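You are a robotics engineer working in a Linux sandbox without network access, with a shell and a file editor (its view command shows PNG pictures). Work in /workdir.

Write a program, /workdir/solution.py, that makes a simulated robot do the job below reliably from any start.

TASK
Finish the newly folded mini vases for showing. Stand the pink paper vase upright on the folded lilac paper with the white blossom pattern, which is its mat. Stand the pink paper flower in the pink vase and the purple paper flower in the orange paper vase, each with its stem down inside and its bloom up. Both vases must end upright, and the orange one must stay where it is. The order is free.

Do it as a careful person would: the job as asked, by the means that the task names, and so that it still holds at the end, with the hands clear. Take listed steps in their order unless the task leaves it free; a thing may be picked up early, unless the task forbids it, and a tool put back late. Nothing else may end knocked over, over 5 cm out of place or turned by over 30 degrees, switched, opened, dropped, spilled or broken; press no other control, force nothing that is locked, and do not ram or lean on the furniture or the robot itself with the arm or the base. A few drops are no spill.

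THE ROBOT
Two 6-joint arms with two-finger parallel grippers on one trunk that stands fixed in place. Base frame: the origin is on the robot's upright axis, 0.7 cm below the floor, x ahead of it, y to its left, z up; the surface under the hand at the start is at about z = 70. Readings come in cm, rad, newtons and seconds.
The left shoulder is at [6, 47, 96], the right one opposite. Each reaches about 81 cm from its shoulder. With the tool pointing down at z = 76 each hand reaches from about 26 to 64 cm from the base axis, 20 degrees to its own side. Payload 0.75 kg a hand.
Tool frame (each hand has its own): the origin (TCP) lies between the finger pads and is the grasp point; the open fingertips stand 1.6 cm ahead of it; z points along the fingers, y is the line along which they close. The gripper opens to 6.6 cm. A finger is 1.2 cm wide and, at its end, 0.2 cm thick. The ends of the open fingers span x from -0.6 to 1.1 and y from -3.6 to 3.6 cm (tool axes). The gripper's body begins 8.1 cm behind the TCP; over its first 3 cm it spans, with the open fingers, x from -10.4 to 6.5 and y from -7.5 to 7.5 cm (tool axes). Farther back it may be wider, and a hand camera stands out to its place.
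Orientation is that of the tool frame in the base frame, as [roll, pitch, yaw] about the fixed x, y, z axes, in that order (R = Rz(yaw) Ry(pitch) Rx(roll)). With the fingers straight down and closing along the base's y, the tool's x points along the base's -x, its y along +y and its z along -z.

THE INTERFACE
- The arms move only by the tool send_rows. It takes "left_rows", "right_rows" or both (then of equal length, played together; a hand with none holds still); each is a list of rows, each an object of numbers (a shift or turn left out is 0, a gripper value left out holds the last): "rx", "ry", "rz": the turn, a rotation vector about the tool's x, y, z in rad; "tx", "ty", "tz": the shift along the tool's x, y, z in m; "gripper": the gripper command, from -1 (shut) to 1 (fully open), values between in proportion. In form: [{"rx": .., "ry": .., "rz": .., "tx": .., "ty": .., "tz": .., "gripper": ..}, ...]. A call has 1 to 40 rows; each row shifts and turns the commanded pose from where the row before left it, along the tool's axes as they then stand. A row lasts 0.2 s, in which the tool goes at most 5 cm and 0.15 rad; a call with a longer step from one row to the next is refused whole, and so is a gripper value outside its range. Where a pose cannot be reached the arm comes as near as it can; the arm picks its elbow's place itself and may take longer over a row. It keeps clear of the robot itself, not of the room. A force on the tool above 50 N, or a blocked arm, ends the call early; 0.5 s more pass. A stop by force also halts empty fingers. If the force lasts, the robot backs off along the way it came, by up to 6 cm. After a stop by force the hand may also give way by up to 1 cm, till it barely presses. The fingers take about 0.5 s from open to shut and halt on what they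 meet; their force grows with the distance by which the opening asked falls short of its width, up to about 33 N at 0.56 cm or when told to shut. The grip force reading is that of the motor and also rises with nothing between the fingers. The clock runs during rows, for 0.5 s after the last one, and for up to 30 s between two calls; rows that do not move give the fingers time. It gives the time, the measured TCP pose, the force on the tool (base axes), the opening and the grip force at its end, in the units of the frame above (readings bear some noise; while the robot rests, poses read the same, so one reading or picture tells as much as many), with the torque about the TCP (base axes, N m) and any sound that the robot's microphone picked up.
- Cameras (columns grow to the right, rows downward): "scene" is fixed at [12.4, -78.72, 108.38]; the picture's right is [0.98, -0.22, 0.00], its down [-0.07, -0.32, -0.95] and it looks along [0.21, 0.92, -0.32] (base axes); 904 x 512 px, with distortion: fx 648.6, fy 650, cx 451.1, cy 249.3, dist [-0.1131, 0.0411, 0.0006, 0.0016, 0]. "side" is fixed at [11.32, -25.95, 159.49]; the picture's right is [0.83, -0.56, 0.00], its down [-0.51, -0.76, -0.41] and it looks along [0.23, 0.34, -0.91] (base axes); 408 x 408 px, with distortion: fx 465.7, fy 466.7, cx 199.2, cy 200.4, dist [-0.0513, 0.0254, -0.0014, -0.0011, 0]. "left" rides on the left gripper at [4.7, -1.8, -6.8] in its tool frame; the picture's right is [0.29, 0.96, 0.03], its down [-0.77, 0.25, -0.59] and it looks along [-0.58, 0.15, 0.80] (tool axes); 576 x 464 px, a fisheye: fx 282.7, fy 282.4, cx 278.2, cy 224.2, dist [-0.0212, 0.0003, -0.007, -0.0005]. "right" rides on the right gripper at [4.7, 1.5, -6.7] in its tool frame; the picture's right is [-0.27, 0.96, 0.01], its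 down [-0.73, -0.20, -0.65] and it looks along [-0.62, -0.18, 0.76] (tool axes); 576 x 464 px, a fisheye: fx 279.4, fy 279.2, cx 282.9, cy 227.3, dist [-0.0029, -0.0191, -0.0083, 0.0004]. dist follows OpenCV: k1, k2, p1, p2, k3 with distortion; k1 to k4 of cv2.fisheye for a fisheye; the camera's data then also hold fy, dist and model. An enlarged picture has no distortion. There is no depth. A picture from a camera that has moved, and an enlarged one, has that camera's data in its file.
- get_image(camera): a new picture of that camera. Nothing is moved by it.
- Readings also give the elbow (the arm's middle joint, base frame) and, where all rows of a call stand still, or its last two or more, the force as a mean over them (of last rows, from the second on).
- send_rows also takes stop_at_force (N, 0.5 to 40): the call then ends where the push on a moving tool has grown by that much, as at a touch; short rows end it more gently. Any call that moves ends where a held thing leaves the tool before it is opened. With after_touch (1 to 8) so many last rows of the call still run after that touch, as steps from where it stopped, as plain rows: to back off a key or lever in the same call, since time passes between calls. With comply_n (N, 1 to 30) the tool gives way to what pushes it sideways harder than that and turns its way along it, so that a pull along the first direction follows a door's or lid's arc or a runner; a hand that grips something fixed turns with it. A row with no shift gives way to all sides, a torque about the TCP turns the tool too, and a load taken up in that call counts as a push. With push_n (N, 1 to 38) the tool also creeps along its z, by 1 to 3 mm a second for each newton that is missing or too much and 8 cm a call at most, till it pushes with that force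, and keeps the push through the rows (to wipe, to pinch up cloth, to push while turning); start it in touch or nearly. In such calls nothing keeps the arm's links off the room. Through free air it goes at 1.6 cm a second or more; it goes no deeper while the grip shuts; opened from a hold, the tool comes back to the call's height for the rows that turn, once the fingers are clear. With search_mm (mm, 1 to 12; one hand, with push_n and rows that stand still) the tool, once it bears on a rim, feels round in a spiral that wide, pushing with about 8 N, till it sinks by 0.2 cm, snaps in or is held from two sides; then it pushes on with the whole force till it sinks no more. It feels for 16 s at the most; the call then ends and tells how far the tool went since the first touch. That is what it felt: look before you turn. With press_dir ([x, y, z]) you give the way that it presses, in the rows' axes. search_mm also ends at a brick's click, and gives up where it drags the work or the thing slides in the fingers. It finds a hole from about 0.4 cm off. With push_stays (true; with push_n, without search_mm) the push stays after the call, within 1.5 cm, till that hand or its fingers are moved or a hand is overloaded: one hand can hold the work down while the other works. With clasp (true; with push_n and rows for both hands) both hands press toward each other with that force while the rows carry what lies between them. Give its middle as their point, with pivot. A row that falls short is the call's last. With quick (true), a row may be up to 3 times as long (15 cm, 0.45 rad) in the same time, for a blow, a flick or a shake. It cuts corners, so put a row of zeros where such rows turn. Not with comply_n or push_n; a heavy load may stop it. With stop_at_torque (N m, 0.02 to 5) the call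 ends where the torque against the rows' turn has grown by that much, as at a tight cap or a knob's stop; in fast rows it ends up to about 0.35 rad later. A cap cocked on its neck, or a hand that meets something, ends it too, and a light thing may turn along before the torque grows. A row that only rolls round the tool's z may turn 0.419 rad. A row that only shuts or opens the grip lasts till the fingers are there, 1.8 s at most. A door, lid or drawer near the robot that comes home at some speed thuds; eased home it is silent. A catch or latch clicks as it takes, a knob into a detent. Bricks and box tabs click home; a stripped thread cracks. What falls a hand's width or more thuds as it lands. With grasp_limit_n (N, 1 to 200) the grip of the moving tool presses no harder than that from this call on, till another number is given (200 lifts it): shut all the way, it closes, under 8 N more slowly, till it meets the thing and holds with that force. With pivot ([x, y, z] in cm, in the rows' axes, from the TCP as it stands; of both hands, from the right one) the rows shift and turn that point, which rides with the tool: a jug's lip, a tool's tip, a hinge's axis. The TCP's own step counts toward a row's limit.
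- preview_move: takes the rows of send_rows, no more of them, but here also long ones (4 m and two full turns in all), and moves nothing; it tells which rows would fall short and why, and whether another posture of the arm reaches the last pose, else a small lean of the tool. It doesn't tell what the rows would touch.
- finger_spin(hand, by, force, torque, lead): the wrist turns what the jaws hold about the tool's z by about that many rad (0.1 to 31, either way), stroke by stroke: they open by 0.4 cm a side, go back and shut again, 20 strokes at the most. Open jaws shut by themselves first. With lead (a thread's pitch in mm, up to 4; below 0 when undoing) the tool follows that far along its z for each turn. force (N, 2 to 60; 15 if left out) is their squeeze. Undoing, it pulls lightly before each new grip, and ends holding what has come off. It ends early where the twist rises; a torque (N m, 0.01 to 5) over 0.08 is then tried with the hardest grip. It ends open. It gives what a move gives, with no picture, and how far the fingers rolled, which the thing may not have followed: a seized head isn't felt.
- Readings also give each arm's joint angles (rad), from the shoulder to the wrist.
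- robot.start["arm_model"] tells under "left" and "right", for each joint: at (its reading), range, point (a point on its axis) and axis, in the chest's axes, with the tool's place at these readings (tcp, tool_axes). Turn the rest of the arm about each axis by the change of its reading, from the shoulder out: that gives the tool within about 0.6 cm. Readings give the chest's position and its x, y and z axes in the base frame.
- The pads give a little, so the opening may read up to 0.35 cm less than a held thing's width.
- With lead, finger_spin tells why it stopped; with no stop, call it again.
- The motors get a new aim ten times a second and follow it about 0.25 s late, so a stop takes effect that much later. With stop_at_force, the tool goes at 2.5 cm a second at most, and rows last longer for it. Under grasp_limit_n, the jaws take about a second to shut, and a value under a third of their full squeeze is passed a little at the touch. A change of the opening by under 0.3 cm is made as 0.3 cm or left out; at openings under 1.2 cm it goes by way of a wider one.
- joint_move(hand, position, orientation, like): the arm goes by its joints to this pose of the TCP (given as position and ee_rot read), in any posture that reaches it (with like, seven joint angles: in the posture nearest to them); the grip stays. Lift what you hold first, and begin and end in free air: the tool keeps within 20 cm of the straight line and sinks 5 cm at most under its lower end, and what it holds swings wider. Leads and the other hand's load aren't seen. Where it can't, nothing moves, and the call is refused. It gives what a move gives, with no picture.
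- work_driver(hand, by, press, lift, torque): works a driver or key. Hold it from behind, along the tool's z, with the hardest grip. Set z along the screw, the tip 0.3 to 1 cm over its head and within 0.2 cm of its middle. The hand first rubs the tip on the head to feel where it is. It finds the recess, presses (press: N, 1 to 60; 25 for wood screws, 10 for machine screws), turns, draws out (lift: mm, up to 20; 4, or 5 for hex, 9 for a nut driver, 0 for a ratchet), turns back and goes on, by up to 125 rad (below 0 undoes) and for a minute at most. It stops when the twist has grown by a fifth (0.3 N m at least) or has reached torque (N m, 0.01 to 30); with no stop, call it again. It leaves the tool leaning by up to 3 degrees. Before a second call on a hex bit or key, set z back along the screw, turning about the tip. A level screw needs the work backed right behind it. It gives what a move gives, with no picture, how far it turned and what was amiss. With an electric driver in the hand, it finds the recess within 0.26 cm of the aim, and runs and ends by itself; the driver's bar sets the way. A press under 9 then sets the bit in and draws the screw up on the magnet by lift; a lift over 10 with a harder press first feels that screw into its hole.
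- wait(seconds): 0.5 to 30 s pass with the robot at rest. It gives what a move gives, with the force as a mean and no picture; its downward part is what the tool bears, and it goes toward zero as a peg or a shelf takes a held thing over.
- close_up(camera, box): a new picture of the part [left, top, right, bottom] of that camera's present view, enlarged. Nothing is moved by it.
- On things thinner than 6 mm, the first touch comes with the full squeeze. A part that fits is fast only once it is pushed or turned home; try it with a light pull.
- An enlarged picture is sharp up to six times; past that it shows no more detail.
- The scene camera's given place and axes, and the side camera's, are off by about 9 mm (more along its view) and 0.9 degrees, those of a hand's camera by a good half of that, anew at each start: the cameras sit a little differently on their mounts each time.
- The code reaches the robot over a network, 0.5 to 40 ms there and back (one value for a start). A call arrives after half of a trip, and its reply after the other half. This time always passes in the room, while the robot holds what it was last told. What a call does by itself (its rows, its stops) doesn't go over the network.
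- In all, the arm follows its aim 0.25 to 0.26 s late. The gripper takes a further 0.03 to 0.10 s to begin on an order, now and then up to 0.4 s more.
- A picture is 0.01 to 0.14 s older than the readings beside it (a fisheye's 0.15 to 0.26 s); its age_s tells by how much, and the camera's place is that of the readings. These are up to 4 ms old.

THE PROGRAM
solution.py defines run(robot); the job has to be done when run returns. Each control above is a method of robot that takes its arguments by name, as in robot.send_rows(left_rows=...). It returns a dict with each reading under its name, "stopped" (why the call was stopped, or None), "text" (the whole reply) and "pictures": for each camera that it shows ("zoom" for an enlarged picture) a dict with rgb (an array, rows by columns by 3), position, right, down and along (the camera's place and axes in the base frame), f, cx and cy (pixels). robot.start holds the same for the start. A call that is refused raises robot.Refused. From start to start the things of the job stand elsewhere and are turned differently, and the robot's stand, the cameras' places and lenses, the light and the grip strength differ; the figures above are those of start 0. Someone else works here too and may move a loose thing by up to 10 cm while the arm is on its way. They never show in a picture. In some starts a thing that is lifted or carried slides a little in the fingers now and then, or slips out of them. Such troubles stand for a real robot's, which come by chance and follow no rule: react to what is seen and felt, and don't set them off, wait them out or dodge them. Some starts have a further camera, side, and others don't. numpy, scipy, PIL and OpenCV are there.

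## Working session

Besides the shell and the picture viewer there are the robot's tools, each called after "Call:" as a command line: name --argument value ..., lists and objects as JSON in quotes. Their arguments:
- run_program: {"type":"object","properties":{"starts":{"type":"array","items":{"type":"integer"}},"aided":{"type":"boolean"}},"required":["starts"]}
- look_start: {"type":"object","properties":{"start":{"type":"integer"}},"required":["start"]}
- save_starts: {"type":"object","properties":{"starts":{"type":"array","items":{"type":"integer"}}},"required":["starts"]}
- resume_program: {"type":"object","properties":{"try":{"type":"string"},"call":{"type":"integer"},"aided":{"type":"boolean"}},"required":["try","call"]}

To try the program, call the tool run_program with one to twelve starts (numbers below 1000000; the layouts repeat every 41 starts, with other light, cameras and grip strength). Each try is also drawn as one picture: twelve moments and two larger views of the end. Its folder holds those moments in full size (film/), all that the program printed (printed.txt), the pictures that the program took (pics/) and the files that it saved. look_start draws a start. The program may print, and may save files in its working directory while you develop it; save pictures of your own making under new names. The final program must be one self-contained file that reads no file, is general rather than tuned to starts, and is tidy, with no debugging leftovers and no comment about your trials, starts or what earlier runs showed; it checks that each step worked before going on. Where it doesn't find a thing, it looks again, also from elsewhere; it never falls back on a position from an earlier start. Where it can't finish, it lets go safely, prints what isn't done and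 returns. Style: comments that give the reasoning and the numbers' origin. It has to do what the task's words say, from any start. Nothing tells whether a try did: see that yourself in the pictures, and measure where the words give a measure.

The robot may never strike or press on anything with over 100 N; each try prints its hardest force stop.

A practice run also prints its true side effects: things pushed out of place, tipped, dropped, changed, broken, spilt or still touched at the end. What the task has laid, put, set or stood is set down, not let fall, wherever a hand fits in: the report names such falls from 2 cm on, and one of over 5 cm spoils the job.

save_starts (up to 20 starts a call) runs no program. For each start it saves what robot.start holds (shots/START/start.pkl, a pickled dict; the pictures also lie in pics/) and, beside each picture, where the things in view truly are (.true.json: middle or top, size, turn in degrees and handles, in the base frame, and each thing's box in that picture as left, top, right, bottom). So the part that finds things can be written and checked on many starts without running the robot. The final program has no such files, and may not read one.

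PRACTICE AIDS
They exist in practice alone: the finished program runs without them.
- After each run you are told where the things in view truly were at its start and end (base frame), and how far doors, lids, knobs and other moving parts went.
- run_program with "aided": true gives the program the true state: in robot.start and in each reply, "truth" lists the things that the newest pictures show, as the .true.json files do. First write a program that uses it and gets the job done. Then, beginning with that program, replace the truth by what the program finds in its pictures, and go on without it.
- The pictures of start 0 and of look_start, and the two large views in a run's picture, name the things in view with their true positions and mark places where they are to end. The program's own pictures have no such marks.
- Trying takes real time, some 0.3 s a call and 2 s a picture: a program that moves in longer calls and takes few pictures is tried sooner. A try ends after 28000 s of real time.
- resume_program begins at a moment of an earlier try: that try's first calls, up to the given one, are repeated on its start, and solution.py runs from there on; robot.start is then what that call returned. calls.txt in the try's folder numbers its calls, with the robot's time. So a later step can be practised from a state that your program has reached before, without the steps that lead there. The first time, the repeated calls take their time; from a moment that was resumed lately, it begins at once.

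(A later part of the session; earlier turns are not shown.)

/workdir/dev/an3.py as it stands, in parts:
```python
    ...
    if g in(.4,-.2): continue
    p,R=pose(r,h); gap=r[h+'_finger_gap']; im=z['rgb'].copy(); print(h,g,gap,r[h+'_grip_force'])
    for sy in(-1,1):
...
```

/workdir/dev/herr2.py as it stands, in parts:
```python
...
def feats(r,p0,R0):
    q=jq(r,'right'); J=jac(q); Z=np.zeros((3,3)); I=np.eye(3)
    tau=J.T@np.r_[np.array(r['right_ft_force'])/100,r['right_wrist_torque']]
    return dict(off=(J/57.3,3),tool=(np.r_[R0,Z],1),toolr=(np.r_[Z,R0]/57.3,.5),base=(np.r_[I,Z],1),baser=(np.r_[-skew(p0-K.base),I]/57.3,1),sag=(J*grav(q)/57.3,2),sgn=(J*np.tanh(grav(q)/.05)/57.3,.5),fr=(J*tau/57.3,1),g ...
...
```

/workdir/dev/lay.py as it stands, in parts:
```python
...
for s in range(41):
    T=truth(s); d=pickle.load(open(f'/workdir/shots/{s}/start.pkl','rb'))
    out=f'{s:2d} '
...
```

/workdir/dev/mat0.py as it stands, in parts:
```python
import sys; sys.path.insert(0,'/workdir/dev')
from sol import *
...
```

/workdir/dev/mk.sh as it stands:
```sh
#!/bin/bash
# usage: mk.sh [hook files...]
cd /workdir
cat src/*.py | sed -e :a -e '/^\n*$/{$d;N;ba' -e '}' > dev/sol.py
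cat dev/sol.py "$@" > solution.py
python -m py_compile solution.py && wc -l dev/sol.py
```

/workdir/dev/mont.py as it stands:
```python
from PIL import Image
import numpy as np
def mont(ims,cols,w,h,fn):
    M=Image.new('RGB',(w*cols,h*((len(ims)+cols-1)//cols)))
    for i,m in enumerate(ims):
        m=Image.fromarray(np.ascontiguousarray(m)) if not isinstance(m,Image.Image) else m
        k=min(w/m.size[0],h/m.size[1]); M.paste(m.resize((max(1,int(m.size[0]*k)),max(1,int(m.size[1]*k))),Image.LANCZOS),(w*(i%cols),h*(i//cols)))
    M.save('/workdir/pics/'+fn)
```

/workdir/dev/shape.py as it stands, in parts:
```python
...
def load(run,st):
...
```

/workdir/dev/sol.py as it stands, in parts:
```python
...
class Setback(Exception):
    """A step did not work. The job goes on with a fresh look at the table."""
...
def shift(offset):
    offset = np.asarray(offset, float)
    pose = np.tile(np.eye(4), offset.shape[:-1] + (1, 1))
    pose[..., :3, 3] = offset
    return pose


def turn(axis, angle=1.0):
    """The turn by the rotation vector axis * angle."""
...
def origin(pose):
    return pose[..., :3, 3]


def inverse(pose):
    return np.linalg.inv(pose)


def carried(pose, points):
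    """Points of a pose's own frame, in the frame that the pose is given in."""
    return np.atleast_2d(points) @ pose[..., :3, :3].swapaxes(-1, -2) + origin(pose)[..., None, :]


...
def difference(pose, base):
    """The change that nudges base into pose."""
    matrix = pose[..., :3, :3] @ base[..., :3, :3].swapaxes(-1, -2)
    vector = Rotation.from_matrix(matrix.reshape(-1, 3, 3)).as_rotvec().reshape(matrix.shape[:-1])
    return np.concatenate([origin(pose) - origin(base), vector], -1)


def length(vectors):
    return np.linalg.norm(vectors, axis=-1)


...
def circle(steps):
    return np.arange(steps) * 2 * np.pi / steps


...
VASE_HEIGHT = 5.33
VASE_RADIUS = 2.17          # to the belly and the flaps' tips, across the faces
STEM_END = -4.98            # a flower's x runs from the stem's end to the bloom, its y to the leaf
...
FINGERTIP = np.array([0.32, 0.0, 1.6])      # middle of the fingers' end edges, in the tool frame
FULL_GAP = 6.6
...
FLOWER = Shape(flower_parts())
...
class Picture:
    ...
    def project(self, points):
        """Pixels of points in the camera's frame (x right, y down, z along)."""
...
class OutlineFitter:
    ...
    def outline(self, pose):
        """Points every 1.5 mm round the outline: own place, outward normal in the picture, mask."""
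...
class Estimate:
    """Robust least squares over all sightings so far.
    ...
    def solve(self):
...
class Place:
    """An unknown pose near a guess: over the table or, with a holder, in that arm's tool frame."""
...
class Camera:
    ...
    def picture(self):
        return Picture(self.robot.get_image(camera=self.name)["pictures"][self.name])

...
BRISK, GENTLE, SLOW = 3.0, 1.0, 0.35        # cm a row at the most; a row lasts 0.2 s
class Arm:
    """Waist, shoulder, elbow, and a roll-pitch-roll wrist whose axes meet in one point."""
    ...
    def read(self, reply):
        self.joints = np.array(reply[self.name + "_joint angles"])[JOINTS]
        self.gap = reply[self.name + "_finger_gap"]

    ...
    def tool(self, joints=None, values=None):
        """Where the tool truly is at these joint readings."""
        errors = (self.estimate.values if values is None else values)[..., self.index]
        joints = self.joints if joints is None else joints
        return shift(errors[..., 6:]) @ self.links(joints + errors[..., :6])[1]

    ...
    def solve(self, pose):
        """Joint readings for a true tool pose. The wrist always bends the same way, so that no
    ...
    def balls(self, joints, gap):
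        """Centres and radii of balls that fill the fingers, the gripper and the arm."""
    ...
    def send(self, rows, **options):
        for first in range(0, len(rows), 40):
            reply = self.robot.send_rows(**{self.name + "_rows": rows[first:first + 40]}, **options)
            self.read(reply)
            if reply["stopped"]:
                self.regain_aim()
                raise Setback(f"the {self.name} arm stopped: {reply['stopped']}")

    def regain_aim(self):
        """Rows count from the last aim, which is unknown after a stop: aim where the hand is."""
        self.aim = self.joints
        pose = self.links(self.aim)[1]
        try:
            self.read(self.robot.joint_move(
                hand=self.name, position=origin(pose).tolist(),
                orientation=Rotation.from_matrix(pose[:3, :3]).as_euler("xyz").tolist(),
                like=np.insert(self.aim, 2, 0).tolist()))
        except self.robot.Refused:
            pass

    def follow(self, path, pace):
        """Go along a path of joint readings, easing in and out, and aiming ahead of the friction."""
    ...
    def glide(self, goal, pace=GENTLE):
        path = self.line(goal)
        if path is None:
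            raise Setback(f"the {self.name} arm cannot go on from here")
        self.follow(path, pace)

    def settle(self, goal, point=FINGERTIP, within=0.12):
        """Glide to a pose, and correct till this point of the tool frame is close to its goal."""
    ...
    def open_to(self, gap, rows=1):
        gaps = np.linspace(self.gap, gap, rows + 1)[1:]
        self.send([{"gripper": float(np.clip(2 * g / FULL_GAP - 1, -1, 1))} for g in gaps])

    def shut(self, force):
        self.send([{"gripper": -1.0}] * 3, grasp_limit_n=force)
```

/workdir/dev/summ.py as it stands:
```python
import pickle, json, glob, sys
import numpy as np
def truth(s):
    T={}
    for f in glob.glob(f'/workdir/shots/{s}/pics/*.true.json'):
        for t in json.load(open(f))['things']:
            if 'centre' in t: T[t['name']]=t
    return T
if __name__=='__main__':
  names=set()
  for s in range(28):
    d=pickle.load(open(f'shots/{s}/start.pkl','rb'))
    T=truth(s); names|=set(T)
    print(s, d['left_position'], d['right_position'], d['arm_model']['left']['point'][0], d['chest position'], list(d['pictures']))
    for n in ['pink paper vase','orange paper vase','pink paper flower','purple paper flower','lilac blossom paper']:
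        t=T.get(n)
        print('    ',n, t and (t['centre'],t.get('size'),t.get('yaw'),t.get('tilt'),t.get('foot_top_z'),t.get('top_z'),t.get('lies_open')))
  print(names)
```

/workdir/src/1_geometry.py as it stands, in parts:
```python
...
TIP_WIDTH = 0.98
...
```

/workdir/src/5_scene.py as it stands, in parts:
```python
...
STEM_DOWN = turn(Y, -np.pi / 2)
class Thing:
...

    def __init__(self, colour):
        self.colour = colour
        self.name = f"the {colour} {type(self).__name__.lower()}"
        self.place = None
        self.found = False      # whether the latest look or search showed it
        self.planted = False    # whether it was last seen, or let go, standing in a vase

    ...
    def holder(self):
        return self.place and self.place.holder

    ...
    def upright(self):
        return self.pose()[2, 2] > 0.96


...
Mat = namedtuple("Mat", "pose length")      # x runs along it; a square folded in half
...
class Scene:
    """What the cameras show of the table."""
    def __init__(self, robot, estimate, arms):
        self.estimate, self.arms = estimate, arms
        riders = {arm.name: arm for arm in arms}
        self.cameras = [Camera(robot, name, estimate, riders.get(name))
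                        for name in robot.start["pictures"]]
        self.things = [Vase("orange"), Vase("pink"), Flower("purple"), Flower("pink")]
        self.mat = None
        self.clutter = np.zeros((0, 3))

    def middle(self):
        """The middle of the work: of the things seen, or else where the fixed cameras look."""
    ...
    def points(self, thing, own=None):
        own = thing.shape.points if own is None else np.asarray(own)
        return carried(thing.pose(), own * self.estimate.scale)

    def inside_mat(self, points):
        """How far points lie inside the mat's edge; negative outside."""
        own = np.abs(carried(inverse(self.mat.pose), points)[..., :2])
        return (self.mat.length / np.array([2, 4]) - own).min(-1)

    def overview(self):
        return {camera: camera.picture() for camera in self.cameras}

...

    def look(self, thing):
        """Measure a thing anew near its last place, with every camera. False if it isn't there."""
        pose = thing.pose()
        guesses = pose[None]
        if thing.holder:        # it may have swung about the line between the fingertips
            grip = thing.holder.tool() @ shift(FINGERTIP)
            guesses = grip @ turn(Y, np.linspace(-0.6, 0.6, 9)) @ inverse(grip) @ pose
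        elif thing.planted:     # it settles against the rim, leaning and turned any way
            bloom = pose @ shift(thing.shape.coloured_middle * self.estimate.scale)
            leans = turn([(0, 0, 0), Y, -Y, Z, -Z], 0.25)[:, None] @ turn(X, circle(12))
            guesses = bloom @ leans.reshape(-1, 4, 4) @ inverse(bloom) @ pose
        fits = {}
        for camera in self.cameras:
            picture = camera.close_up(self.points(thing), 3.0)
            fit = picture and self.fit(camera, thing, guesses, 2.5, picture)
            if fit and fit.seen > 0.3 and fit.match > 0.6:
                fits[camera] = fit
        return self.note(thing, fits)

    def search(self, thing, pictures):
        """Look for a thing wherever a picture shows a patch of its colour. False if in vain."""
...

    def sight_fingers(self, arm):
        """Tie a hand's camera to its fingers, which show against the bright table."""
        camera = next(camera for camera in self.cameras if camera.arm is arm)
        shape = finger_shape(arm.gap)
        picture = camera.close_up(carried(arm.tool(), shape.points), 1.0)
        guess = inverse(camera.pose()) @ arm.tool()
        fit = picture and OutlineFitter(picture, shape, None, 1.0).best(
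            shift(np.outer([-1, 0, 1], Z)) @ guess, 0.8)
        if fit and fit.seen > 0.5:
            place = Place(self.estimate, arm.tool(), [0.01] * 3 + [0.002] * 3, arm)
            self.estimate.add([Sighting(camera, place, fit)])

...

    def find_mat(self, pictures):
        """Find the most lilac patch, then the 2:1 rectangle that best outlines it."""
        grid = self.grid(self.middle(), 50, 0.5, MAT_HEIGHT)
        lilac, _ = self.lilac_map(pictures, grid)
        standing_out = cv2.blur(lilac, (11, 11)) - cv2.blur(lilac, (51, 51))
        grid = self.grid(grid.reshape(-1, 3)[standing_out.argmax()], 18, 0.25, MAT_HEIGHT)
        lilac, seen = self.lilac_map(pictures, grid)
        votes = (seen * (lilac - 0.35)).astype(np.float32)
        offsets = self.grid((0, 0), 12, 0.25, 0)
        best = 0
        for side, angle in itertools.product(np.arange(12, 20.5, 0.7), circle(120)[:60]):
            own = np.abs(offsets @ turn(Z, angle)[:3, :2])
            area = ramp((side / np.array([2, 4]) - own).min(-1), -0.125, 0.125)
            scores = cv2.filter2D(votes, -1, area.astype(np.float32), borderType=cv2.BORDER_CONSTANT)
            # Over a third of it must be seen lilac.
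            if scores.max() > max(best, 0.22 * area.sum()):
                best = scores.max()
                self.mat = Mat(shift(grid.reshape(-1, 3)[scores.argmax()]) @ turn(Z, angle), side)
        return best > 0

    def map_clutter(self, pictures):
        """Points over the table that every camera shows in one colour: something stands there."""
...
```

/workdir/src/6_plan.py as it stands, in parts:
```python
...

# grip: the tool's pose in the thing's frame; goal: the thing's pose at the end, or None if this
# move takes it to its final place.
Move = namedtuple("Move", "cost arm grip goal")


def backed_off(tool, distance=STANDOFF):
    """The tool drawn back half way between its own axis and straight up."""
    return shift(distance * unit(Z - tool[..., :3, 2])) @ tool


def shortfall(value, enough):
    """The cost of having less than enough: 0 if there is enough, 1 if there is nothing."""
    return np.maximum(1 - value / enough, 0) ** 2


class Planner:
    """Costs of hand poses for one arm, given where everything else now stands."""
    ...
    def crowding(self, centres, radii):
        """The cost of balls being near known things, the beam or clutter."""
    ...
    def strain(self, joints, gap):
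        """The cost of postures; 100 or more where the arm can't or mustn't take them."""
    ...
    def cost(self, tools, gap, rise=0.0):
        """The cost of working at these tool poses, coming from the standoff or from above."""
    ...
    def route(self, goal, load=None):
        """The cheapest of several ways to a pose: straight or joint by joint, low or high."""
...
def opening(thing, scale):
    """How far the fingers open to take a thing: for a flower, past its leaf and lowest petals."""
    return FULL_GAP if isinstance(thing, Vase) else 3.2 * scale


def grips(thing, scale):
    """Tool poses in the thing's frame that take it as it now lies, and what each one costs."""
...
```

```bash
cd /workdir && python - <<'E'
p='/workdir/src/6_plan.py'; s=open(p).read()
s=s.replace('''# grip: the tool's pose in the thing's frame; goal: the thing's pose at the end, or None if this
# move takes it to its final place.
Move = namedtuple("Move", "cost arm grip goal")
''','''Move = namedtuple("Move", "cost arm grip target")       # grip: the tool in the thing's frame
''')
s+='''# A target offers poses for a thing, with their costs. The thing comes down to one of them in
# stages, at the heights that "rises" gives, and "look" measures the target anew at each stage.

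class OnMat:
    def __init__(self, scene):
        self.scene, self.rises = scene, (3.5, 1.2)

    def poses(self, grip):
        # The vase is let go 1.5 mm high rather than pressed into the paper.
        return shift(0.15 * Z) @ self.scene.mat.pose @ turn(Z, circle(24)), 0.0

    def look(self):
        return self.scene.find_mat(self.scene.overview())


class InVase:
    def __init__(self, scene, vase):
        self.scene, self.vase = scene, vase
        self.depth = (VASE_HEIGHT - 0.45) * scene.estimate.scale    # 2.5 mm short of its floor
        self.rises = self.depth + np.array([4.0, 1.2, -2.0])

    def poses(self, grip):
        scale = self.scene.estimate.scale
        # The flower goes in till its end nears the floor, or the fingertips the rim.
        corners = carried(grip, FINGERTIP + np.outer([-0.5, 0.5], TIP_WIDTH * X))
        at_rim = min(corners[:, 0].min() - 0.35, STEM_END * scale + self.depth)
        # Stem and leaf are centred in the mouth, and have most room along its diagonal.
        centred = shift((-at_rim, -0.12 * scale, -0.5 * scale))
        mouth = self.vase.pose() @ shift(VASE_HEIGHT * scale * Z)
        return mouth @ turn(Z, circle(24)) @ STEM_DOWN @ centred, 0.4 * np.cos(2 * circle(24)) ** 2

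    def look(self):
        return self.scene.locate(self.vase) and self.vase.upright()


class OnTable:
    def __init__(self, spots, costs):
        self.spots, self.costs, self.rises = spots, costs, (3.0,)

    def poses(self, grip):
        return self.spots, self.costs

    def look(self):
        return True


def free_spots(scene, thing, resting):
    """Poses to set a thing down in for a while, as it rested before, and their costs. They lie
    between places where things have stood, so they are surely on the table."""
    between = [a + (b - a) * share for a, b in itertools.combinations(scene.footholds, 2)
               for share in np.linspace(0, 1, 7)]
    spots = np.unique(np.round(np.array(between) / 4) * 4, axis=0)
    poses = (shift(np.column_stack([spots, np.full(len(spots), 0.1)]))[:, None]
             @ turn(Z, circle(12)) @ shift(-origin(resting) * (X + Y)) @ resting).reshape(-1, 4, 4)
    scale = scene.estimate.scale
    centres, radii = carried(poses, thing.balls[:, :3] * scale), thing.balls[:, 3] * scale + 1
    costs = Planner(scene, thing.holder or scene.arms[0], [thing]).crowding(centres, radii)
    if scene.mat:
        costs += 5 * (scene.inside_mat(centres) + radii > 0).any(-1)
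    return poses[costs < 100], costs[costs < 100]


def goal_costs(planner, target, grip, gap):
    poses, costs = target.poses(grip)
    return poses, costs + planner.cost(poses @ grip, gap, target.rises[0])


def best_move(scene, thing, target, detour_cost):
    """The cheapest move to the target or, if two moves cost much less, the first of these."""
    gap = opening(thing, scene.estimate.scale)
    holds, hold_costs = grips(thing, scene.estimate.scale)
    planners = [Planner(scene, arm, [thing, target.vase]) for arm in scene.arms]
    taking = np.array([Planner(scene, arm, [thing]).cost(thing.pose() @ holds, gap)
                       for arm in scene.arms]) + hold_costs
    putting = np.array([[goal_costs(planner, target, grip, gap)[1].min() for grip in holds]
                        for planner in planners])
    arm, hold = np.unravel_index((taking + putting).argmin(), taking.shape)
    move = Move((taking + putting).min(), scene.arms[arm], holds[hold], target)
    if move.cost > taking.min() + detour_cost:
        spots, spot_costs = free_spots(scene, thing, thing.pose())
        there = np.array([[Planner(scene, arm, [thing]).cost(spots @ grip, gap) for grip in holds]
                          for arm in scene.arms])
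        onward = spot_costs + (there + (hold_costs + putting)[..., None]).min((0, 1))
        total = taking[..., None] + there + onward + detour_cost
        if total.min() < move.cost:
            arm, hold, _ = np.unravel_index(total.argmin(), total.shape)
            move = Move(total.min(), scene.arms[arm], holds[hold], OnTable(spots, onward))
    if move.cost >= 100:
        raise Setback(f"no hand can take {thing.name} to its place")
    return move


def lookout(scene, arm, reach):
    """A pose at this distance from the shoulder from which the hand's camera faces the work,
    clear of it and of the fixed cameras' lines of sight."""
    middle = scene.middle()
    aside = np.linspace(-1.2, 1.2, 13)
    bearings = np.arctan2(*(middle - arm.shoulder)[1::-1]) + aside
    spots = arm.shoulder + reach * turn(Z, bearings)[:, :3, 0] + 8 * Z
    tools = shift(spots) @ turn(Z, np.arctan2(*(middle - spots).T[1::-1])) @ turn(Y, np.pi - 0.15)
    joints = arm.solve(tools)
    centres, radii = arm.balls(joints, FULL_GAP)
    ends = [middle] + [origin(thing.pose()) for thing in scene.things if thing.place]
    sights = np.concatenate([np.linspace(origin(camera.pose()), end, 40) for end in ends
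                             for camera in scene.cameras if not camera.arm])
    view = (cKDTree(sights).query(centres)[0] - radii).min(-1)
    costs = (Planner(scene, arm).strain(joints, FULL_GAP) + 3 * shortfall(view, 10)
             + 8 * shortfall(length((spots - middle)[:, :2]), 40) + 0.5 * aside ** 2)
    return tools[costs.argmin()]


'''
s=s.replace('''class OnMat:
''','''class OnMat:
    vase = None

''').replace('''class OnTable:
''','''class OnTable:
    vase = None

''')
open(p,'w').write(s)
p='/workdir/src/5_scene.py'; s=open(p).read()
s=s.replace('''        self.clutter = np.zeros((0, 3))

''','''        self.mat_found = False
        self.clutter = np.zeros((0, 3))
        self.footholds = []     # x and y of places where something has rested

    def survey(self):
        pictures = self.overview()
        for thing in self.things:
            self.locate(thing, pictures)
        self.mat_found = self.find_mat(pictures)
        self.map_clutter(pictures)
        resting = [thing.pose() for thing in self.things if thing.found]
        for pose in resting + [self.mat.pose] * self.mat_found if self.mat else resting:
            if all(length(pose[:2, 3] - known) > 5 for known in self.footholds):
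                self.footholds.append(pose[:2, 3])

''',1)
s=s.replace('''    def look(self, thing):
''','''    def locate(self, thing, pictures=None):
        return bool(thing.place and self.look(thing)) or self.search(thing, pictures or self.overview())

    def look(self, thing):
''',1)
open(p,'w').write(s)
E
cat > src/7_job.py <<'E'
# ---------------------------------------------------------------------------------------------
# The job
# ---------------------------------------------------------------------------------------------

# Newtons. The things weigh a few grams; a vase is hollow, a stem is folded solid.
VASE_SQUEEZE, STEM_SQUEEZE = 4, 9
TRIES = 6       # moves for each of the three steps


class Job:
    def __init__(self, robot):
        self.estimate = Estimate()
        self.arms = [Arm(robot, name, self.estimate) for name in ("left", "right")]
        self.scene = Scene(robot, self.estimate, self.arms)
        self.orange_vase, self.pink_vase, purple_flower, pink_flower = self.scene.things
        # The vase is moved while it is still empty and steady.
        self.steps = {self.pink_vase: None, pink_flower: self.pink_vase, purple_flower: self.orange_vase}
        self.tries = dict.fromkeys(self.steps, 0)

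    def work(self):
        while True:
            self.stand_back()
            self.scene.survey()
            due = [thing for thing in self.steps if not self.done(thing) and self.tries[thing] < TRIES]
            if not due:
                return
            self.tries[due[0]] += 1
            try:
                self.advance(due[0])
            except Setback as setback:
                print(f"Setback: {setback}")

    def done(self, thing):
        vase = self.steps[thing]
        if not thing.found:
            return False
        if not vase:
            return bool(self.scene.mat and thing.upright()
                        and self.scene.inside_mat(origin(thing.pose()))[0] > 1.65 * self.estimate.scale)
        if not (thing.planted and vase.upright()):
            return False
        end, bloom = carried(inverse(vase.pose()), self.scene.points(
            thing, [(STEM_END, 0, 0.5), FLOWER.coloured_middle])) / self.estimate.scale
        return length(end[:2]) < VASE_RADIUS + 0.5 and end[2] < VASE_HEIGHT / 2 < VASE_HEIGHT < bloom[2]

    def advance(self, thing):
        scene, vase = self.scene, self.steps[thing]
        if not (thing.found and (vase.found if vase else scene.mat_found)):
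            raise Setback(f"cannot see {thing.name} or where it belongs")
        target = InVase(scene, vase) if vase else OnMat(scene)
        move = best_move(scene, thing, target, 3.0 * self.tries[thing])
        resting = thing.pose()
        try:
            self.take(move.arm, thing, move.grip)
            self.put(thing, move.target)
        except Setback:
            if thing.holder:
                self.put(thing, OnTable(*free_spots(scene, thing, resting)))
            raise

    def travel(self, arm, goal, load=None, ignored=()):
        path = Planner(self.scene, arm, ignored).route(goal, load)
        arm.follow(path, BRISK * 0.7 if load else BRISK)

    def stand_back(self, reach=24):
        for arm in self.arms:
            goal = lookout(self.scene, arm, reach)
            if length(origin(goal) - origin(arm.tool())) > 6:
                self.travel(arm, goal)

    def take(self, arm, thing, grip):
        scene = self.scene
        arm.open_to(opening(thing, self.estimate.scale))
        self.travel(arm, backed_off(thing.pose() @ grip))
        scene.sight_fingers(arm)
        for distance in (2.5, 0.0):
            before = thing.pose()
            if not scene.look(thing) or length(difference(thing.pose(), before)) > 1.5:
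                raise Setback(f"{thing.name} is no longer where it was")
            arm.settle(backed_off(thing.pose() @ grip, distance))
        arm.shut(VASE_SQUEEZE if isinstance(thing, Vase) else STEM_SQUEEZE)
        thing.place = Place(self.estimate, thing.pose(), [1] * 6, arm)
        arm.glide(shift(3 * Z) @ arm.tool())
        self.check_hold(thing)

    def check_hold(self, thing):
        arm = thing.holder
        if not self.scene.look(thing):
            thing.place = None
            raise Setback(f"{thing.name} is not in the {arm.name} hand")
        return inverse(thing.pose()) @ arm.tool()

    def put(self, thing, target):
        arm, gap = thing.holder, opening(thing, self.estimate.scale)
        grip = inverse(thing.pose()) @ arm.tool()
        poses, costs = goal_costs(Planner(self.scene, arm, [target.vase]), target, grip, gap)
        goal = poses[costs.argmin()]
        self.travel(arm, shift(target.rises[0] * Z) @ goal @ grip, thing)
        for rise in (*target.rises[1:], 0.0):
            grip = self.check_hold(thing)
            if not target.look():
                raise Setback("target lost")
            poses, _ = target.poses(grip)
            goal = poses[length(difference(poses, goal) * (1, 1, 1, 30, 30, 30)).argmin()]
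            arm.settle(shift(rise * Z) @ goal @ grip)
        thing.place = Place(self.estimate, thing.pose(), [1] * 6)
        thing.planted = bool(target.vase)
        arm.open_to(gap, 4)
        arm.glide(shift(-4 * arm.tool()[:3, 2]) @ arm.tool() if target.vase else backed_off(arm.tool()))


def run(robot):
    Job(robot).work()
E
cat > dev/hook.py <<'E'


# ======================= DEV HOOK (not part of the solution) =======================
import time as _time, pickle as _pickle, os as _os, traceback as _tb
_L = dict(f=None, n=0, clock=0.0, truth={}, ims=[], k=0)
def _log(*a):
    _L['f'].write(f"[{_L['n']:3d} {_L['clock']:5.0f}] " + ' '.join(str(x) for x in a) + '\n'); _L['f'].flush()
def _r(v, d=2): return np.round(np.asarray(v, float), d).tolist()
class _Robot:
    def __init__(s, r):
        s._r = r; s.Refused = r.Refused; s.start = r.start; s._t(r.start)
    def _t(s, rep):
        for t in rep.get('truth') or []:
            if 'centre' in t: _L['truth'][t['name']] = t
    def __getattr__(s, n):
        f = getattr(s._r, n)
        def g(**k):
            _L['n'] += 1
            try: rep = f(**k)
            except s.Refused as e:
                _log('REFUSED', n, e); raise
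            _L['clock'] = rep.get('clock', _L['clock']); s._t(rep)
            if 'left_position' in rep: _L['last'] = rep
            if rep.get('stopped'): _log('STOPPED', rep['stopped'], '|', rep['text'][:600])
            elif n in ('send_rows', 'joint_move'):
                extra = [l for l in rep['text'].split('\n') if any(w in l.lower() for w in ('sound', 'heard', 'short', 'thud', 'click'))]
                if extra: _log('TEXT', extra)
            return rep
        return g
def _wrap(cls, name):
    def deco(fn):
        old = getattr(cls, name)
        setattr(cls, name, lambda self, *a, **k: fn(old, self, *a, **k))
    return deco
def _overlay(fitter, fit, label):
    im = np.ascontiguousarray(fitter.picture.data['rgb']).copy()
    if fit:
        own, _, _ = fitter.outline(fit.pose)
        for p in fitter.picture.project(carried(fit.pose, own)):
            if np.abs(p).max() < 5000: cv2.circle(im, (int(p[0]), int(p[1])), 1, (0, 255, 255), -1)
    h, w = im.shape[:2]; m = min(h, w); im = cv2.resize(im[(h-m)//2:(h+m)//2, (w-m)//2:(w+m)//2], (300, 300), interpolation=cv2.INTER_AREA)
    cv2.putText(im, f"{_L['n']} {label}" + (f" {fit.seen:.2f} {fit.match:.2f}" if fit else ''), (3, 14), 0, .45, (255, 255, 0), 1)
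    _os.makedirs('ov', exist_ok=True); _L['k'] += 1
    cv2.imwrite(f"ov/{_L['n']:03d}_{_L['k']:03d}.jpg", im[..., ::-1])
@_wrap(OutlineFitter, 'best')
def _(old, self, g, slack):
    fit = old(self, g, slack); _overlay(self, fit, '')
    _L.setdefault('fits', []).append(f"#{_L['n']}:" + (f"{fit.seen:.2f}/{fit.match:.2f}" if fit else '-'))
    return fit
def _fits():
    s = ' '.join(_L.get('fits', [])); _L['fits'] = []; return s
@_wrap(Scene, 'note')
def _(old, self, thing, fits, *a, **k):
    ok = old(self, thing, fits, *a, **k)
    msg = f"  note {thing.name[4:]} {'held ' if thing.holder else ''}{'planted ' if thing.planted else ''}{ok} [{_fits()}]"
    if ok:
        c = self.points(thing, [thing.shape.middle])[0]; P = thing.pose()
        msg += ' err ' + ' '.join(f"{s.camera.name}:{s.error:.1f}" for s in self.estimate.sightings if s.place is thing.place) + f" of {len(fits)} at {_r(c,1)} tilt {np.degrees(np.arccos(P[2,2].clip(-1,1))):.0f}"
        t = _L['truth'].get(thing.name[4:].replace(' ', ' paper '))
        if t: msg += f" TRUE off {_r(c - t['centre'],1)} tilt {t.get('tilt')}"
        if thing.holder:
            g = inverse(P) @ thing.holder.tool(); msg += f" tip {_r(carried(g, FINGERTIP)[0])} z {_r(g[:3,2])} gap {thing.holder.gap}"
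    _log(msg); return ok
@_wrap(Scene, 'sight_fingers')
def _(old, self, arm):
    n = len(self.estimate.sightings); r = old(self, arm)
    _log('  fingers', _fits(), [round(s.error, 1) for s in self.estimate.sightings[n:]]); return r
@_wrap(Scene, 'find_mat')
def _(old, self, pics):
    ok = old(self, pics); t = _L['truth'].get('lilac blossom paper')
    _log('  mat', ok, self.mat and (_r(origin(self.mat.pose), 1), round(self.mat.length, 1), t and ('TRUE off', _r(origin(self.mat.pose) - t['centre'], 1)))); return ok
@_wrap(Scene, 'survey')
def _(old, self, *a, **k):
    _log('SURVEY'); r = old(self, *a, **k); _log(f'  table {self.estimate.table:.2f} scale {self.estimate.scale:.3f} clutter {len(self.clutter)}'); return r
@_wrap(Arm, 'settle')
def _(old, self, goal, *a, **k):
    n = _L['n']; r = old(self, goal, *a, **k)
    _log('  settle', _L['n'] - n, 'calls; off', _r(carried(self.tool(), FINGERTIP)[0] - carried(goal, FINGERTIP)[0]), 'F', _L['last'][self.name + '_ft_force']); return r
@_wrap(Arm, 'shut')
def _(old, self, f):
    r = old(self, f); _log('  shut gap', self.gap, 'force', _L['last'][self.name + '_grip_force']); return r
@_wrap(Job, 'travel')
def _(old, self, arm, goal, *a, **k):
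    r = old(self, arm, goal, *a, **k); _log('  travel', arm.name, _r(origin(goal), 1), 'off', _r(difference(arm.tool(), goal)[:3]), 'q', _r(arm.joints)); return r
_bm = best_move
def best_move(scene, thing, *a, **k):
    t = _time.process_time(); m = _bm(scene, thing, *a, **k)
    _log('MOVE', thing.name, m.arm.name, type(m.target).__name__, f'cost {m.cost:.1f}', 'z', _r(m.grip[:3, 2]), 'x', _r(m.grip[:3, 0]), f'{_time.process_time() - t:.1f}s'); return m
@_wrap(Job, '__init__')
def _(old, self, robot):
    old(self, robot); _L['job'] = self
_print = print
def print(*a): _print(*a); _log('PRINT', *a)
_run = run
def run(robot):
    _L['f'] = open('log.txt', 'w'); t = _time.time()
    try: _run(_Robot(robot))
    except Exception: _log(_tb.format_exc()); raise
    finally:
        _log('END real', round(_time.time() - t), 'cpu', round(_time.process_time()))
        np.save('clutter.npy', _L['job'].scene.clutter)
E
dev/mk.sh dev/hook.py
cat > dev/plan0.py <<'E'
import sys; sys.path.insert(0,'/workdir/dev')
from sol import *
from summ import truth
import pickle, time
class R:
    Refused=Exception
def setup(s):
    r=R(); r.start=pickle.load(open(f'/workdir/shots/{s}/start.pkl','rb')); T=truth(s)
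    J=Job(r); E=J.estimate; sc=J.scene
    f=T.get('pink paper flower') or T['purple paper flower']
    E.values[0]=f['foot_top_z'][0]; E.values[1]=f['size'][0]/10
    for t in sc.things:
        tt=T.get(t.name[4:].replace(' ',' paper '))
        if tt:
            t.place=Place(E,shift((*tt['centre'][:2],E.table))@turn(Z,np.radians(tt['yaw'])),[1]*6); t.found=True; sc.footholds.append(np.array(tt['centre'][:2]))
    pics={c:c.lens for c in sc.cameras}
    return J,T,pics
if __name__=='__main__':
  for s in map(int,sys.argv[1:]):
    J,T,pics=setup(s); sc=J.scene
    t0=time.time(); ok=sc.find_mat(pics); t1=time.time(); sc.map_clutter(pics); t2=time.time()
    m=T['lilac blossom paper']
    out=f"{s} mat {ok and np.round(origin(sc.mat.pose)-m['centre'],1)[:2]} cl {len(sc.clutter)} |"
    c=np.array(m['corners']); d=max(c[1]-c[0],c[2]-c[1],key=length); sc.mat=Mat(shift(m['centre'])@turn(Z,np.arctan2(d[1],d[0])),length(d)); sc.footholds.append(np.array(m['centre'][:2]))
    try:
        for a in J.arms: a.joints=Planner(sc,a).route(lookout(sc,a,24))[-1]
    except Setback as e: out+=str(e)
    for t,v in J.steps.items():
        if not t.found or (v and not v.found): continue
        try:
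            t0=time.time(); mv=best_move(sc,t,InVase(sc,v) if v else OnMat(sc),3)
            out+=f" {mv.arm.name[0]} {type(mv.target).__name__} {mv.cost:.1f} a{np.degrees(np.arccos(-mv.grip[2,2])):.0f}{'B' if mv.grip[0,0]<0 else 'A'} {time.time()-t0:.0f}s |"
        except Setback as e: out+=' '+str(e)
        t.place=Place(J.estimate,sc.mat.pose if not v else v.pose()@shift(5*Z)@STEM_DOWN,[1]*6)
    print(out,flush=True)
E
python dev/plan0.py $(seq 0 40)
```

```text
1342 dev/sol.py
0 mat [-0.5  1.9] cl 1724 | r OnMat 2.1 a50A 0s | r InVase 0.5 a28B 0s | l OnTable 5.1 a17A 0s |
1 mat [-0.3  1.3] cl 516 | r OnMat 0.6 a30B 0s | r InVase 0.2 a22B 0s | l InVase 0.3 a22B 0s |
2 mat [0.5 1.8] cl 3754 | r OnMat 0.7 a40A 0s | r InVase 0.4 a17B 0s | l InVase 0.6 a17B 0s |
3 mat [-0.4  0. ] cl 4753 | r OnMat 2.3 a40A 0s | r InVase 0.2 a17B 0s | l InVase 1.1 a28B 0s |
4 mat [-0.9 -0.3] cl 3159 | r OnMat 0.0 a0B 0s | r OnTable 3.1 a25B 0s | l InVase 0.1 a17B 0s |
5 mat [-1.3  0.2] cl 3781 | r OnMat 0.4 a30A 0s | r InVase 0.5 a28B 0s |
6 mat [-1.5  0.9] cl 1022 | r OnMat 0.6 a40A 0s | r InVase 0.2 a17B 0s | l InVase 0.3 a22B 0s |
7 mat [-0.4  0.2] cl 734 | r OnMat 0.6 a30B 0s | r InVase 4.5 a35A 0s | l InVase 1.6 a28B 0s |
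8 mat [0.2 0.8] cl 3845 |no clear way for the left arm r OnMat 0.7 a50A 0s | r InVase 0.0 a28B 0s | r OnTable 10.4 a25A 1s |
9 mat [-1.3 -0.4] cl 970 | r OnMat 0.2 a20B 0s | r InVase 0.3 a28B 0s | l InVase 0.0 a22B 0s |
10 mat [-0.7  2.9] cl 744 | r OnMat 0.4 a40B 0s | r InVase 0.0 a17B 0s |
11 mat [-1.1  2.2] cl 1547 | l OnMat 0.5 a40B 0s | l InVase 0.2 a22B 0s | l InVase 0.1 a22B 0s |
12 mat [0.3 0.1] cl 1161 | r OnMat 0.4 a30A 0s | r InVase 1.3 a17B 0s | l OnTable 5.4 a25B 0s |
13 mat [-0.6  0.5] cl 7020 | r OnMat 0.1 a10B 0s | r InVase 0.1 a28B 0s | l InVase 1.7 a35B 0s |
14 mat [0.1 0.1] cl 3588 | r OnMat 0.4 a20B 0s | r InVase 0.3 a22B 0s | l InVase 0.1 a28B 0s |
15 mat [-1.5  0.8] cl 708 | r OnMat 0.2 a30A 0s | r OnTable 4.0 a40B 0s |
16 mat [-0.6  0.8] cl 1673 | r OnMat 0.6 a40A 0s | r InVase 0.4 a22B 0s | l InVase 0.5 a17B 0s |
17 mat [-1.3 -0.2] cl 1910 | l OnMat 0.9 a50A 0s | r OnTable 4.3 a40B 0s | l InVase 0.2 a17B 0s |
18 mat [-1.5 -0.1] cl 1896 | r OnMat 0.6 a40B 0s | r InVase 0.6 a17B 0s | l InVase 0.6 a28B 0s |
19 mat [0.2 1.1] cl 1070 | l OnMat 0.7 a30A 0s | r InVase 0.4 a28B 0s | l InVase 2.1 a35A 0s |
20 mat [-1.6 -0.8] cl 970 | r OnMat 0.3 a30A 0s | r OnTable 3.6 a25B 0s | l InVase 0.4 a28B 0s |
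21 mat [-0.2  0.6] cl 1492 | l OnMat 0.1 a20A 0s | r OnTable 3.8 a25B 0s | no hand can take the purple flower to its place
22 mat [-0.4 -1.6] cl 1584 | r OnMat 0.2 a30A 0s | r InVase 0.1 a17B 0s | l OnTable 3.2 a25B 0s |
23 mat [-0.9  1.3] cl 5749 | r OnMat 2.1 a60A 0s | r InVase 0.2 a22B 0s | l InVase 2.7 a17B 0s |
24 mat [1.3 0.5] cl 543 | r OnMat 0.5 a40B 0s | r InVase 0.2 a22B 0s | r OnTable 14.3 a40B 0s |
25 mat [0.1 1.3] cl 360 | r OnMat 0.2 a30B 0s | r InVase 2.4 a35A 0s |
26 mat [-9.  47.2] cl 511 | l OnMat 0.7 a40B 0s | l InVase 0.7 a35B 0s | l InVase 0.1 a17B 0s |
27 mat [0.7 1.3] cl 1886 | r OnMat 0.3 a30B 0s | r OnTable 4.0 a25B 0s | l InVase 2.0 a22B 0s |
28 mat [0.1 0.8] cl 1046 | r OnMat 0.4 a30A 0s | r InVase 0.3 a28B 0s | l InVase 0.3 a22B 0s |
29 mat [-0.6  0. ] cl 1038 | l OnMat 0.9 a30B 0s | r InVase 0.6 a22B 0s | l OnTable 6.4 a25B 0s |
30 mat [ 0.  -0.4] cl 1261 | l OnMat 0.1 a20B 0s | l OnTable 3.0 a25B 0s | l InVase 0.1 a17B 0s |
31 mat [-3.8  0.9] cl 1551 | l OnMat 0.2 a30B 0s | l OnTable 5.3 a40A 0s | l InVase 0.9 a35B 0s |
32 mat [0.3 0.8] cl 1033 | l OnMat 0.4 a30B 0s | r InVase 0.4 a17B 0s | l InVase 0.3 a22B 0s |
33 mat [-1.4  1. ] cl 1889 | r OnMat 0.9 a40B 0s | r OnTable 3.9 a25A 0s | l InVase 2.6 a17B 0s |
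34 mat [-0.4 -0. ] cl 1828 | l OnMat 0.3 a20A 0s | l InVase 1.4 a35B 0s | l InVase 0.0 a28B 0s |
35 mat [-1.5  0.9] cl 1981 | r OnMat 0.4 a40A 0s | r InVase 0.0 a17B 0s | r OnTable 3.1 a25B 0s |
36 mat [0.2 0.3] cl 812 | l OnMat 0.2 a20A 0s | r OnTable 4.0 a0A 0s | l OnTable 6.8 a0A 0s |
37 mat [-1.1 -0.7] cl 1237 | r OnMat 1.2 a40B 0s | r InVase 0.4 a22B 0s | l InVase 0.3 a28B 0s |
38 mat [-0.5  0. ] cl 2097 | r OnMat 0.0 a0B 0s | r InVase 0.1 a28B 0s | l InVase 1.1 a22B 0s |
39 mat [0.6 1.3] cl 3118 | r OnMat 0.5 a40A 0s | r InVase 0.3 a28B 0s | r InVase 2.3 a17B 0s |
40 mat [0.4 1.8] cl 3595 | r OnMat 2.7 a50B 0s | r InVase 7.5 a17B 0s | l InVase 0.5 a28B 0s |
```

Call:
run_program --starts '[1]' --aided true

```text
start 1: the program crashed; ended at 17 s after 23 calls; force stops 0; side effects: pink vase lies mostly off the cloth; picture: runs/007_start1/film.png
truly, at the start (base frame, cm): pink paper vase middle [32.7, -16.8, 74.6], turned -111.0 degrees; lilac blossom paper middle [55.5, -4.1, 72.1], its own corners [[59.3, 3.0, 72.0], [58.6, -11.5, 72.0], [58.6, -11.5, 72.0], [59.3, 3.0, 72.0]], 51% lying open; purple paper flower middle [32.8, 14.3, 72.5], turned -105.0 degrees; orange paper vase top [51.7, 11.2, 72.2], turned 7.0 degrees; pink paper flower middle [38.5, -29.8, 72.5], turned 81.0 degrees; pink paper vase top [32.7, -16.8, 72.2], turned -111.0 degrees; orange paper vase middle [51.7, 11.2, 74.6], turned 7.0 degrees; cotton swab middle [58.5, 8.0, 76.3], turned -22.0 degrees; cotton swab middle [58.0, 9.2, 75.9], turned -138.0 degrees; cotton swab middle [58.2, 8.3, 75.9], turned -47.0 degrees; cotton swab middle [58.2, 9.0, 75.9], turned -20.0 degrees; cotton swab middle [58.4, 8.4, 75.9], turned -91.0 degrees; cotton swab middle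 [58.8, 8.7, 75.9], turned -104.0 degrees; cotton swab middle [58.9, 8.0, 75.8], turned -130.0 degrees; cotton swab middle [59.0, 8.5, 75.8], turned -59.0 degrees; cotton swab middle [59.1, 8.7, 75.5], turned -90.0 degrees
truly, at the end (base frame, cm): pink paper vase middle [32.7, -16.8, 74.6], turned -111.0 degrees; lilac blossom paper middle [55.5, -4.1, 72.1], its own corners [[59.3, 3.0, 72.0], [58.6, -11.5, 72.0], [58.6, -11.5, 72.0], [59.3, 3.0, 72.0]], 51% lying open; purple paper flower middle [32.8, 14.3, 72.5], turned -105.0 degrees; orange paper vase top [51.7, 11.2, 72.2], turned 7.0 degrees; pink paper flower middle [38.5, -29.8, 72.5], turned 81.0 degrees; pink paper vase top [32.7, -16.8, 72.2], turned -111.0 degrees; wooden plaque middle [43.4, -43.5, 72.2], turned -33.0 degrees; bone folder middle [52.4, -30.7, 72.3], turned 129.0 degrees; wooden plaque middle [41.9, -56.5, 72.2], turned -41.0 degrees
Traceback (most recent call last):
  File "solution.py", line 1439, in run
    try: _run(_Robot(robot))
         ~~~~^^^^^^^^^^^^^^^
  File "solution.py", line 1342, in run
    Job(robot).work()
    ~~~~~~~~~~~~~~~^^
  File "solution.py", line 1252, in work
    self.scene.survey()
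    ~~~~~~~~~~~~~~~~~^^
  File "solution.py", line 1375, in <lambda>
    setattr(cls, name, lambda self, *a, **k: fn(old, self, *a, **k))
                                             ~~^^^^^^^^^^^^^^^^^^^^
  File "solution.py", line 1416, in _
    _log('SURVEY'); r = old(self, *a, **k); _log(f'  table {self.estimate.table:.2f} scale {self.estimate.scale:.3f} clutter {len(self.clutter)}'); return r
                        ~~~^^^^^^^^^^^^^^^
  File "solution.py", line 782, in survey
    for pose in resting + [self.mat.pose] * self.mat_found if self.mat else resting:
                          ~~~~~~~~~~~~~~~~^~~~~~~~~~~~~~~~
TypeError: can't multiply sequence by non-int of type 'numpy.bool'
```

```bash
cd /workdir && head -8 runs/007_start1/log.txt; sed -i 's/        return best > 0$/        return bool(best)/' src/5_scene.py; dev/mk.sh dev/hook.py; cat > dev/ov.py <<'E'
import sys,glob; sys.path.insert(0,'/workdir/dev')
from mont import *
run=sys.argv[1]; fs=sorted(glob.glob(f'/workdir/runs/{run}/ov/*.jpg'))
sel=[]
for a in sys.argv[2:]:
    lo,hi=(a.split('-')+[a])[:2]
    sel+=[f for f in fs if int(lo)<=int(f.split('/')[-1].split('_')[0])<=int(hi)]
mont([Image.open(f) for f in sel],min(5,len(sel)),300,300,'a.png')
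E
```

```text
[  1     4]   travel left [-0.7, 23.9, 104.0] off [0.14, 0.27, 0.17] q [2.0, -0.43, 2.06, -0.17, 1.48, 1.47]
[  2     8]   travel right [23.6, -30.7, 104.0] off [-0.11, -0.03, 0.38] q [0.67, -0.49, 2.1, 0.1, 1.4, -0.75]
[  2     8] SURVEY
[ 10     8]   note orange vase True [#7:0.98/0.98 #7:0.53/0.53 #8:0.97/0.99 #8:0.86/0.86 #9:0.94/0.95 #9:0.81/0.85 #10:0.98/0.99 #10:0.27/0.27] err scene:0.6 right:0.4 left:0.6 side:0.3 of 4 at [51.7, 10.7, 75.8] tilt 0 TRUE off [0.0, -0.5, 1.2] tilt 0
[ 14     8]   note pink vase True [#11:0.91/0.97 #11:0.87/0.93 #12:0.92/1.00 #12:0.69/0.69 #13:- #13:0.19/0.25 #14:0.89/0.99 #14:0.39/0.39] err scene:0.8 right:0.6 side:0.3 of 3 at [32.8, -17.3, 75.4] tilt 0 TRUE off [0.1, -0.5, 0.8] tilt 0
[ 18     8]   note purple flower True [#15:0.90/0.94 #15:0.29/0.29 #16:0.87/0.88 #16:0.27/0.27 #17:0.87/0.88 #17:0.37/0.37 #18:0.91/0.94 #18:0.36/0.38] err scene:1.7 right:0.7 left:1.0 side:1.3 of 4 at [33.0, 13.8, 73.1] tilt 0 TRUE off [0.2, -0.5, 0.6] tilt 0
[ 23     8]   note pink flower True [#19:0.84/0.85 #19:0.26/0.26 #20:- #20:- #21:0.88/0.88 #21:0.24/0.24 #22:0.38/0.52 #22:0.37/0.55 #23:0.84/0.85 #23:0.27/0.27] err scene:0.4 right:1.5 side:1.8 of 3 at [38.8, -30.1, 73.0] tilt 0 TRUE off [0.3, -0.3, 0.5] tilt 0
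[ 23     8]   mat True ([55.4, -4.0, 72.6], np.float64(15.5), ('TRUE off', [-0.1, 0.1, 0.5]))
1342 dev/sol.py
```

Call:
run_program --starts '[1]' --aided true

```text
start 1: the program ran to its end; ended at 226 s after 264 calls; force stops 0; side effects: purple flower broken; picture: runs/008_start1/film.png
truly, at the start (base frame, cm): pink paper vase middle [32.7, -16.8, 74.6], turned -111.0 degrees; lilac blossom paper middle [55.5, -4.1, 72.1], its own corners [[59.3, 3.0, 72.0], [58.6, -11.5, 72.0], [58.6, -11.5, 72.0], [59.3, 3.0, 72.0]], 51% lying open; purple paper flower middle [32.8, 14.3, 72.5], turned -105.0 degrees; orange paper vase top [51.7, 11.2, 72.2], turned 7.0 degrees; pink paper flower middle [38.5, -29.8, 72.5], turned 81.0 degrees; pink paper vase top [32.7, -16.8, 72.2], turned -111.0 degrees; orange paper vase middle [51.7, 11.2, 74.6], turned 7.0 degrees; cotton swab middle [58.5, 8.0, 76.3], turned -22.0 degrees; cotton swab middle [58.0, 9.2, 75.9], turned -138.0 degrees; cotton swab middle [58.2, 8.3, 75.9], turned -47.0 degrees; cotton swab middle [58.2, 9.0, 75.9], turned -20.0 degrees; cotton swab middle [58.4, 8.4, 75.9], turned -91.0 degrees; cotton swab middle [58.8, 8.7, 75.9], turned -104.0 degrees; cotton swab middle [58.9, 8.0, 75.8], turned -130.0 degrees; cotton swab middle [59.0, 8.5, 75.8], turned -59.0 degrees; cotton swab middle [59.1, 8.7, 75.5], turned -90.0 degrees
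truly, at the end (base frame, cm): pink paper vase middle [54.6, -4.0, 74.7], turned 132.0 degrees; lilac blossom paper middle [55.5, -4.1, 72.0], its own corners [[59.3, 3.0, 72.0], [58.6, -11.5, 72.0], [58.6, -11.5, 72.1], [59.3, 3.0, 72.0]], 51% lying open; purple paper flower middle [52.4, 11.0, 76.6], turned -16.0 degrees; orange paper vase top [51.7, 11.3, 72.2], turned 8.0 degrees; pink paper flower middle [54.5, -3.3, 76.8], turned 103.0 degrees; pink paper vase top [54.5, -4.0, 72.3], turned 132.0 degrees; wooden plaque middle [43.4, -43.5, 72.2], turned -33.0 degrees; red origami paper middle [52.2, 40.6, 72.0], its own corners [[44.8, 47.7, 72.0], [45.1, 33.2, 72.3], [59.6, 33.5, 72.0], [59.3, 48.0, 72.3]], 100% lying open
truly, parts that move: ink pad lid turns from 0 (shut) to 120 (open) degrees: -0 at the start, -0 to -0 on the way, -0 at the end
```

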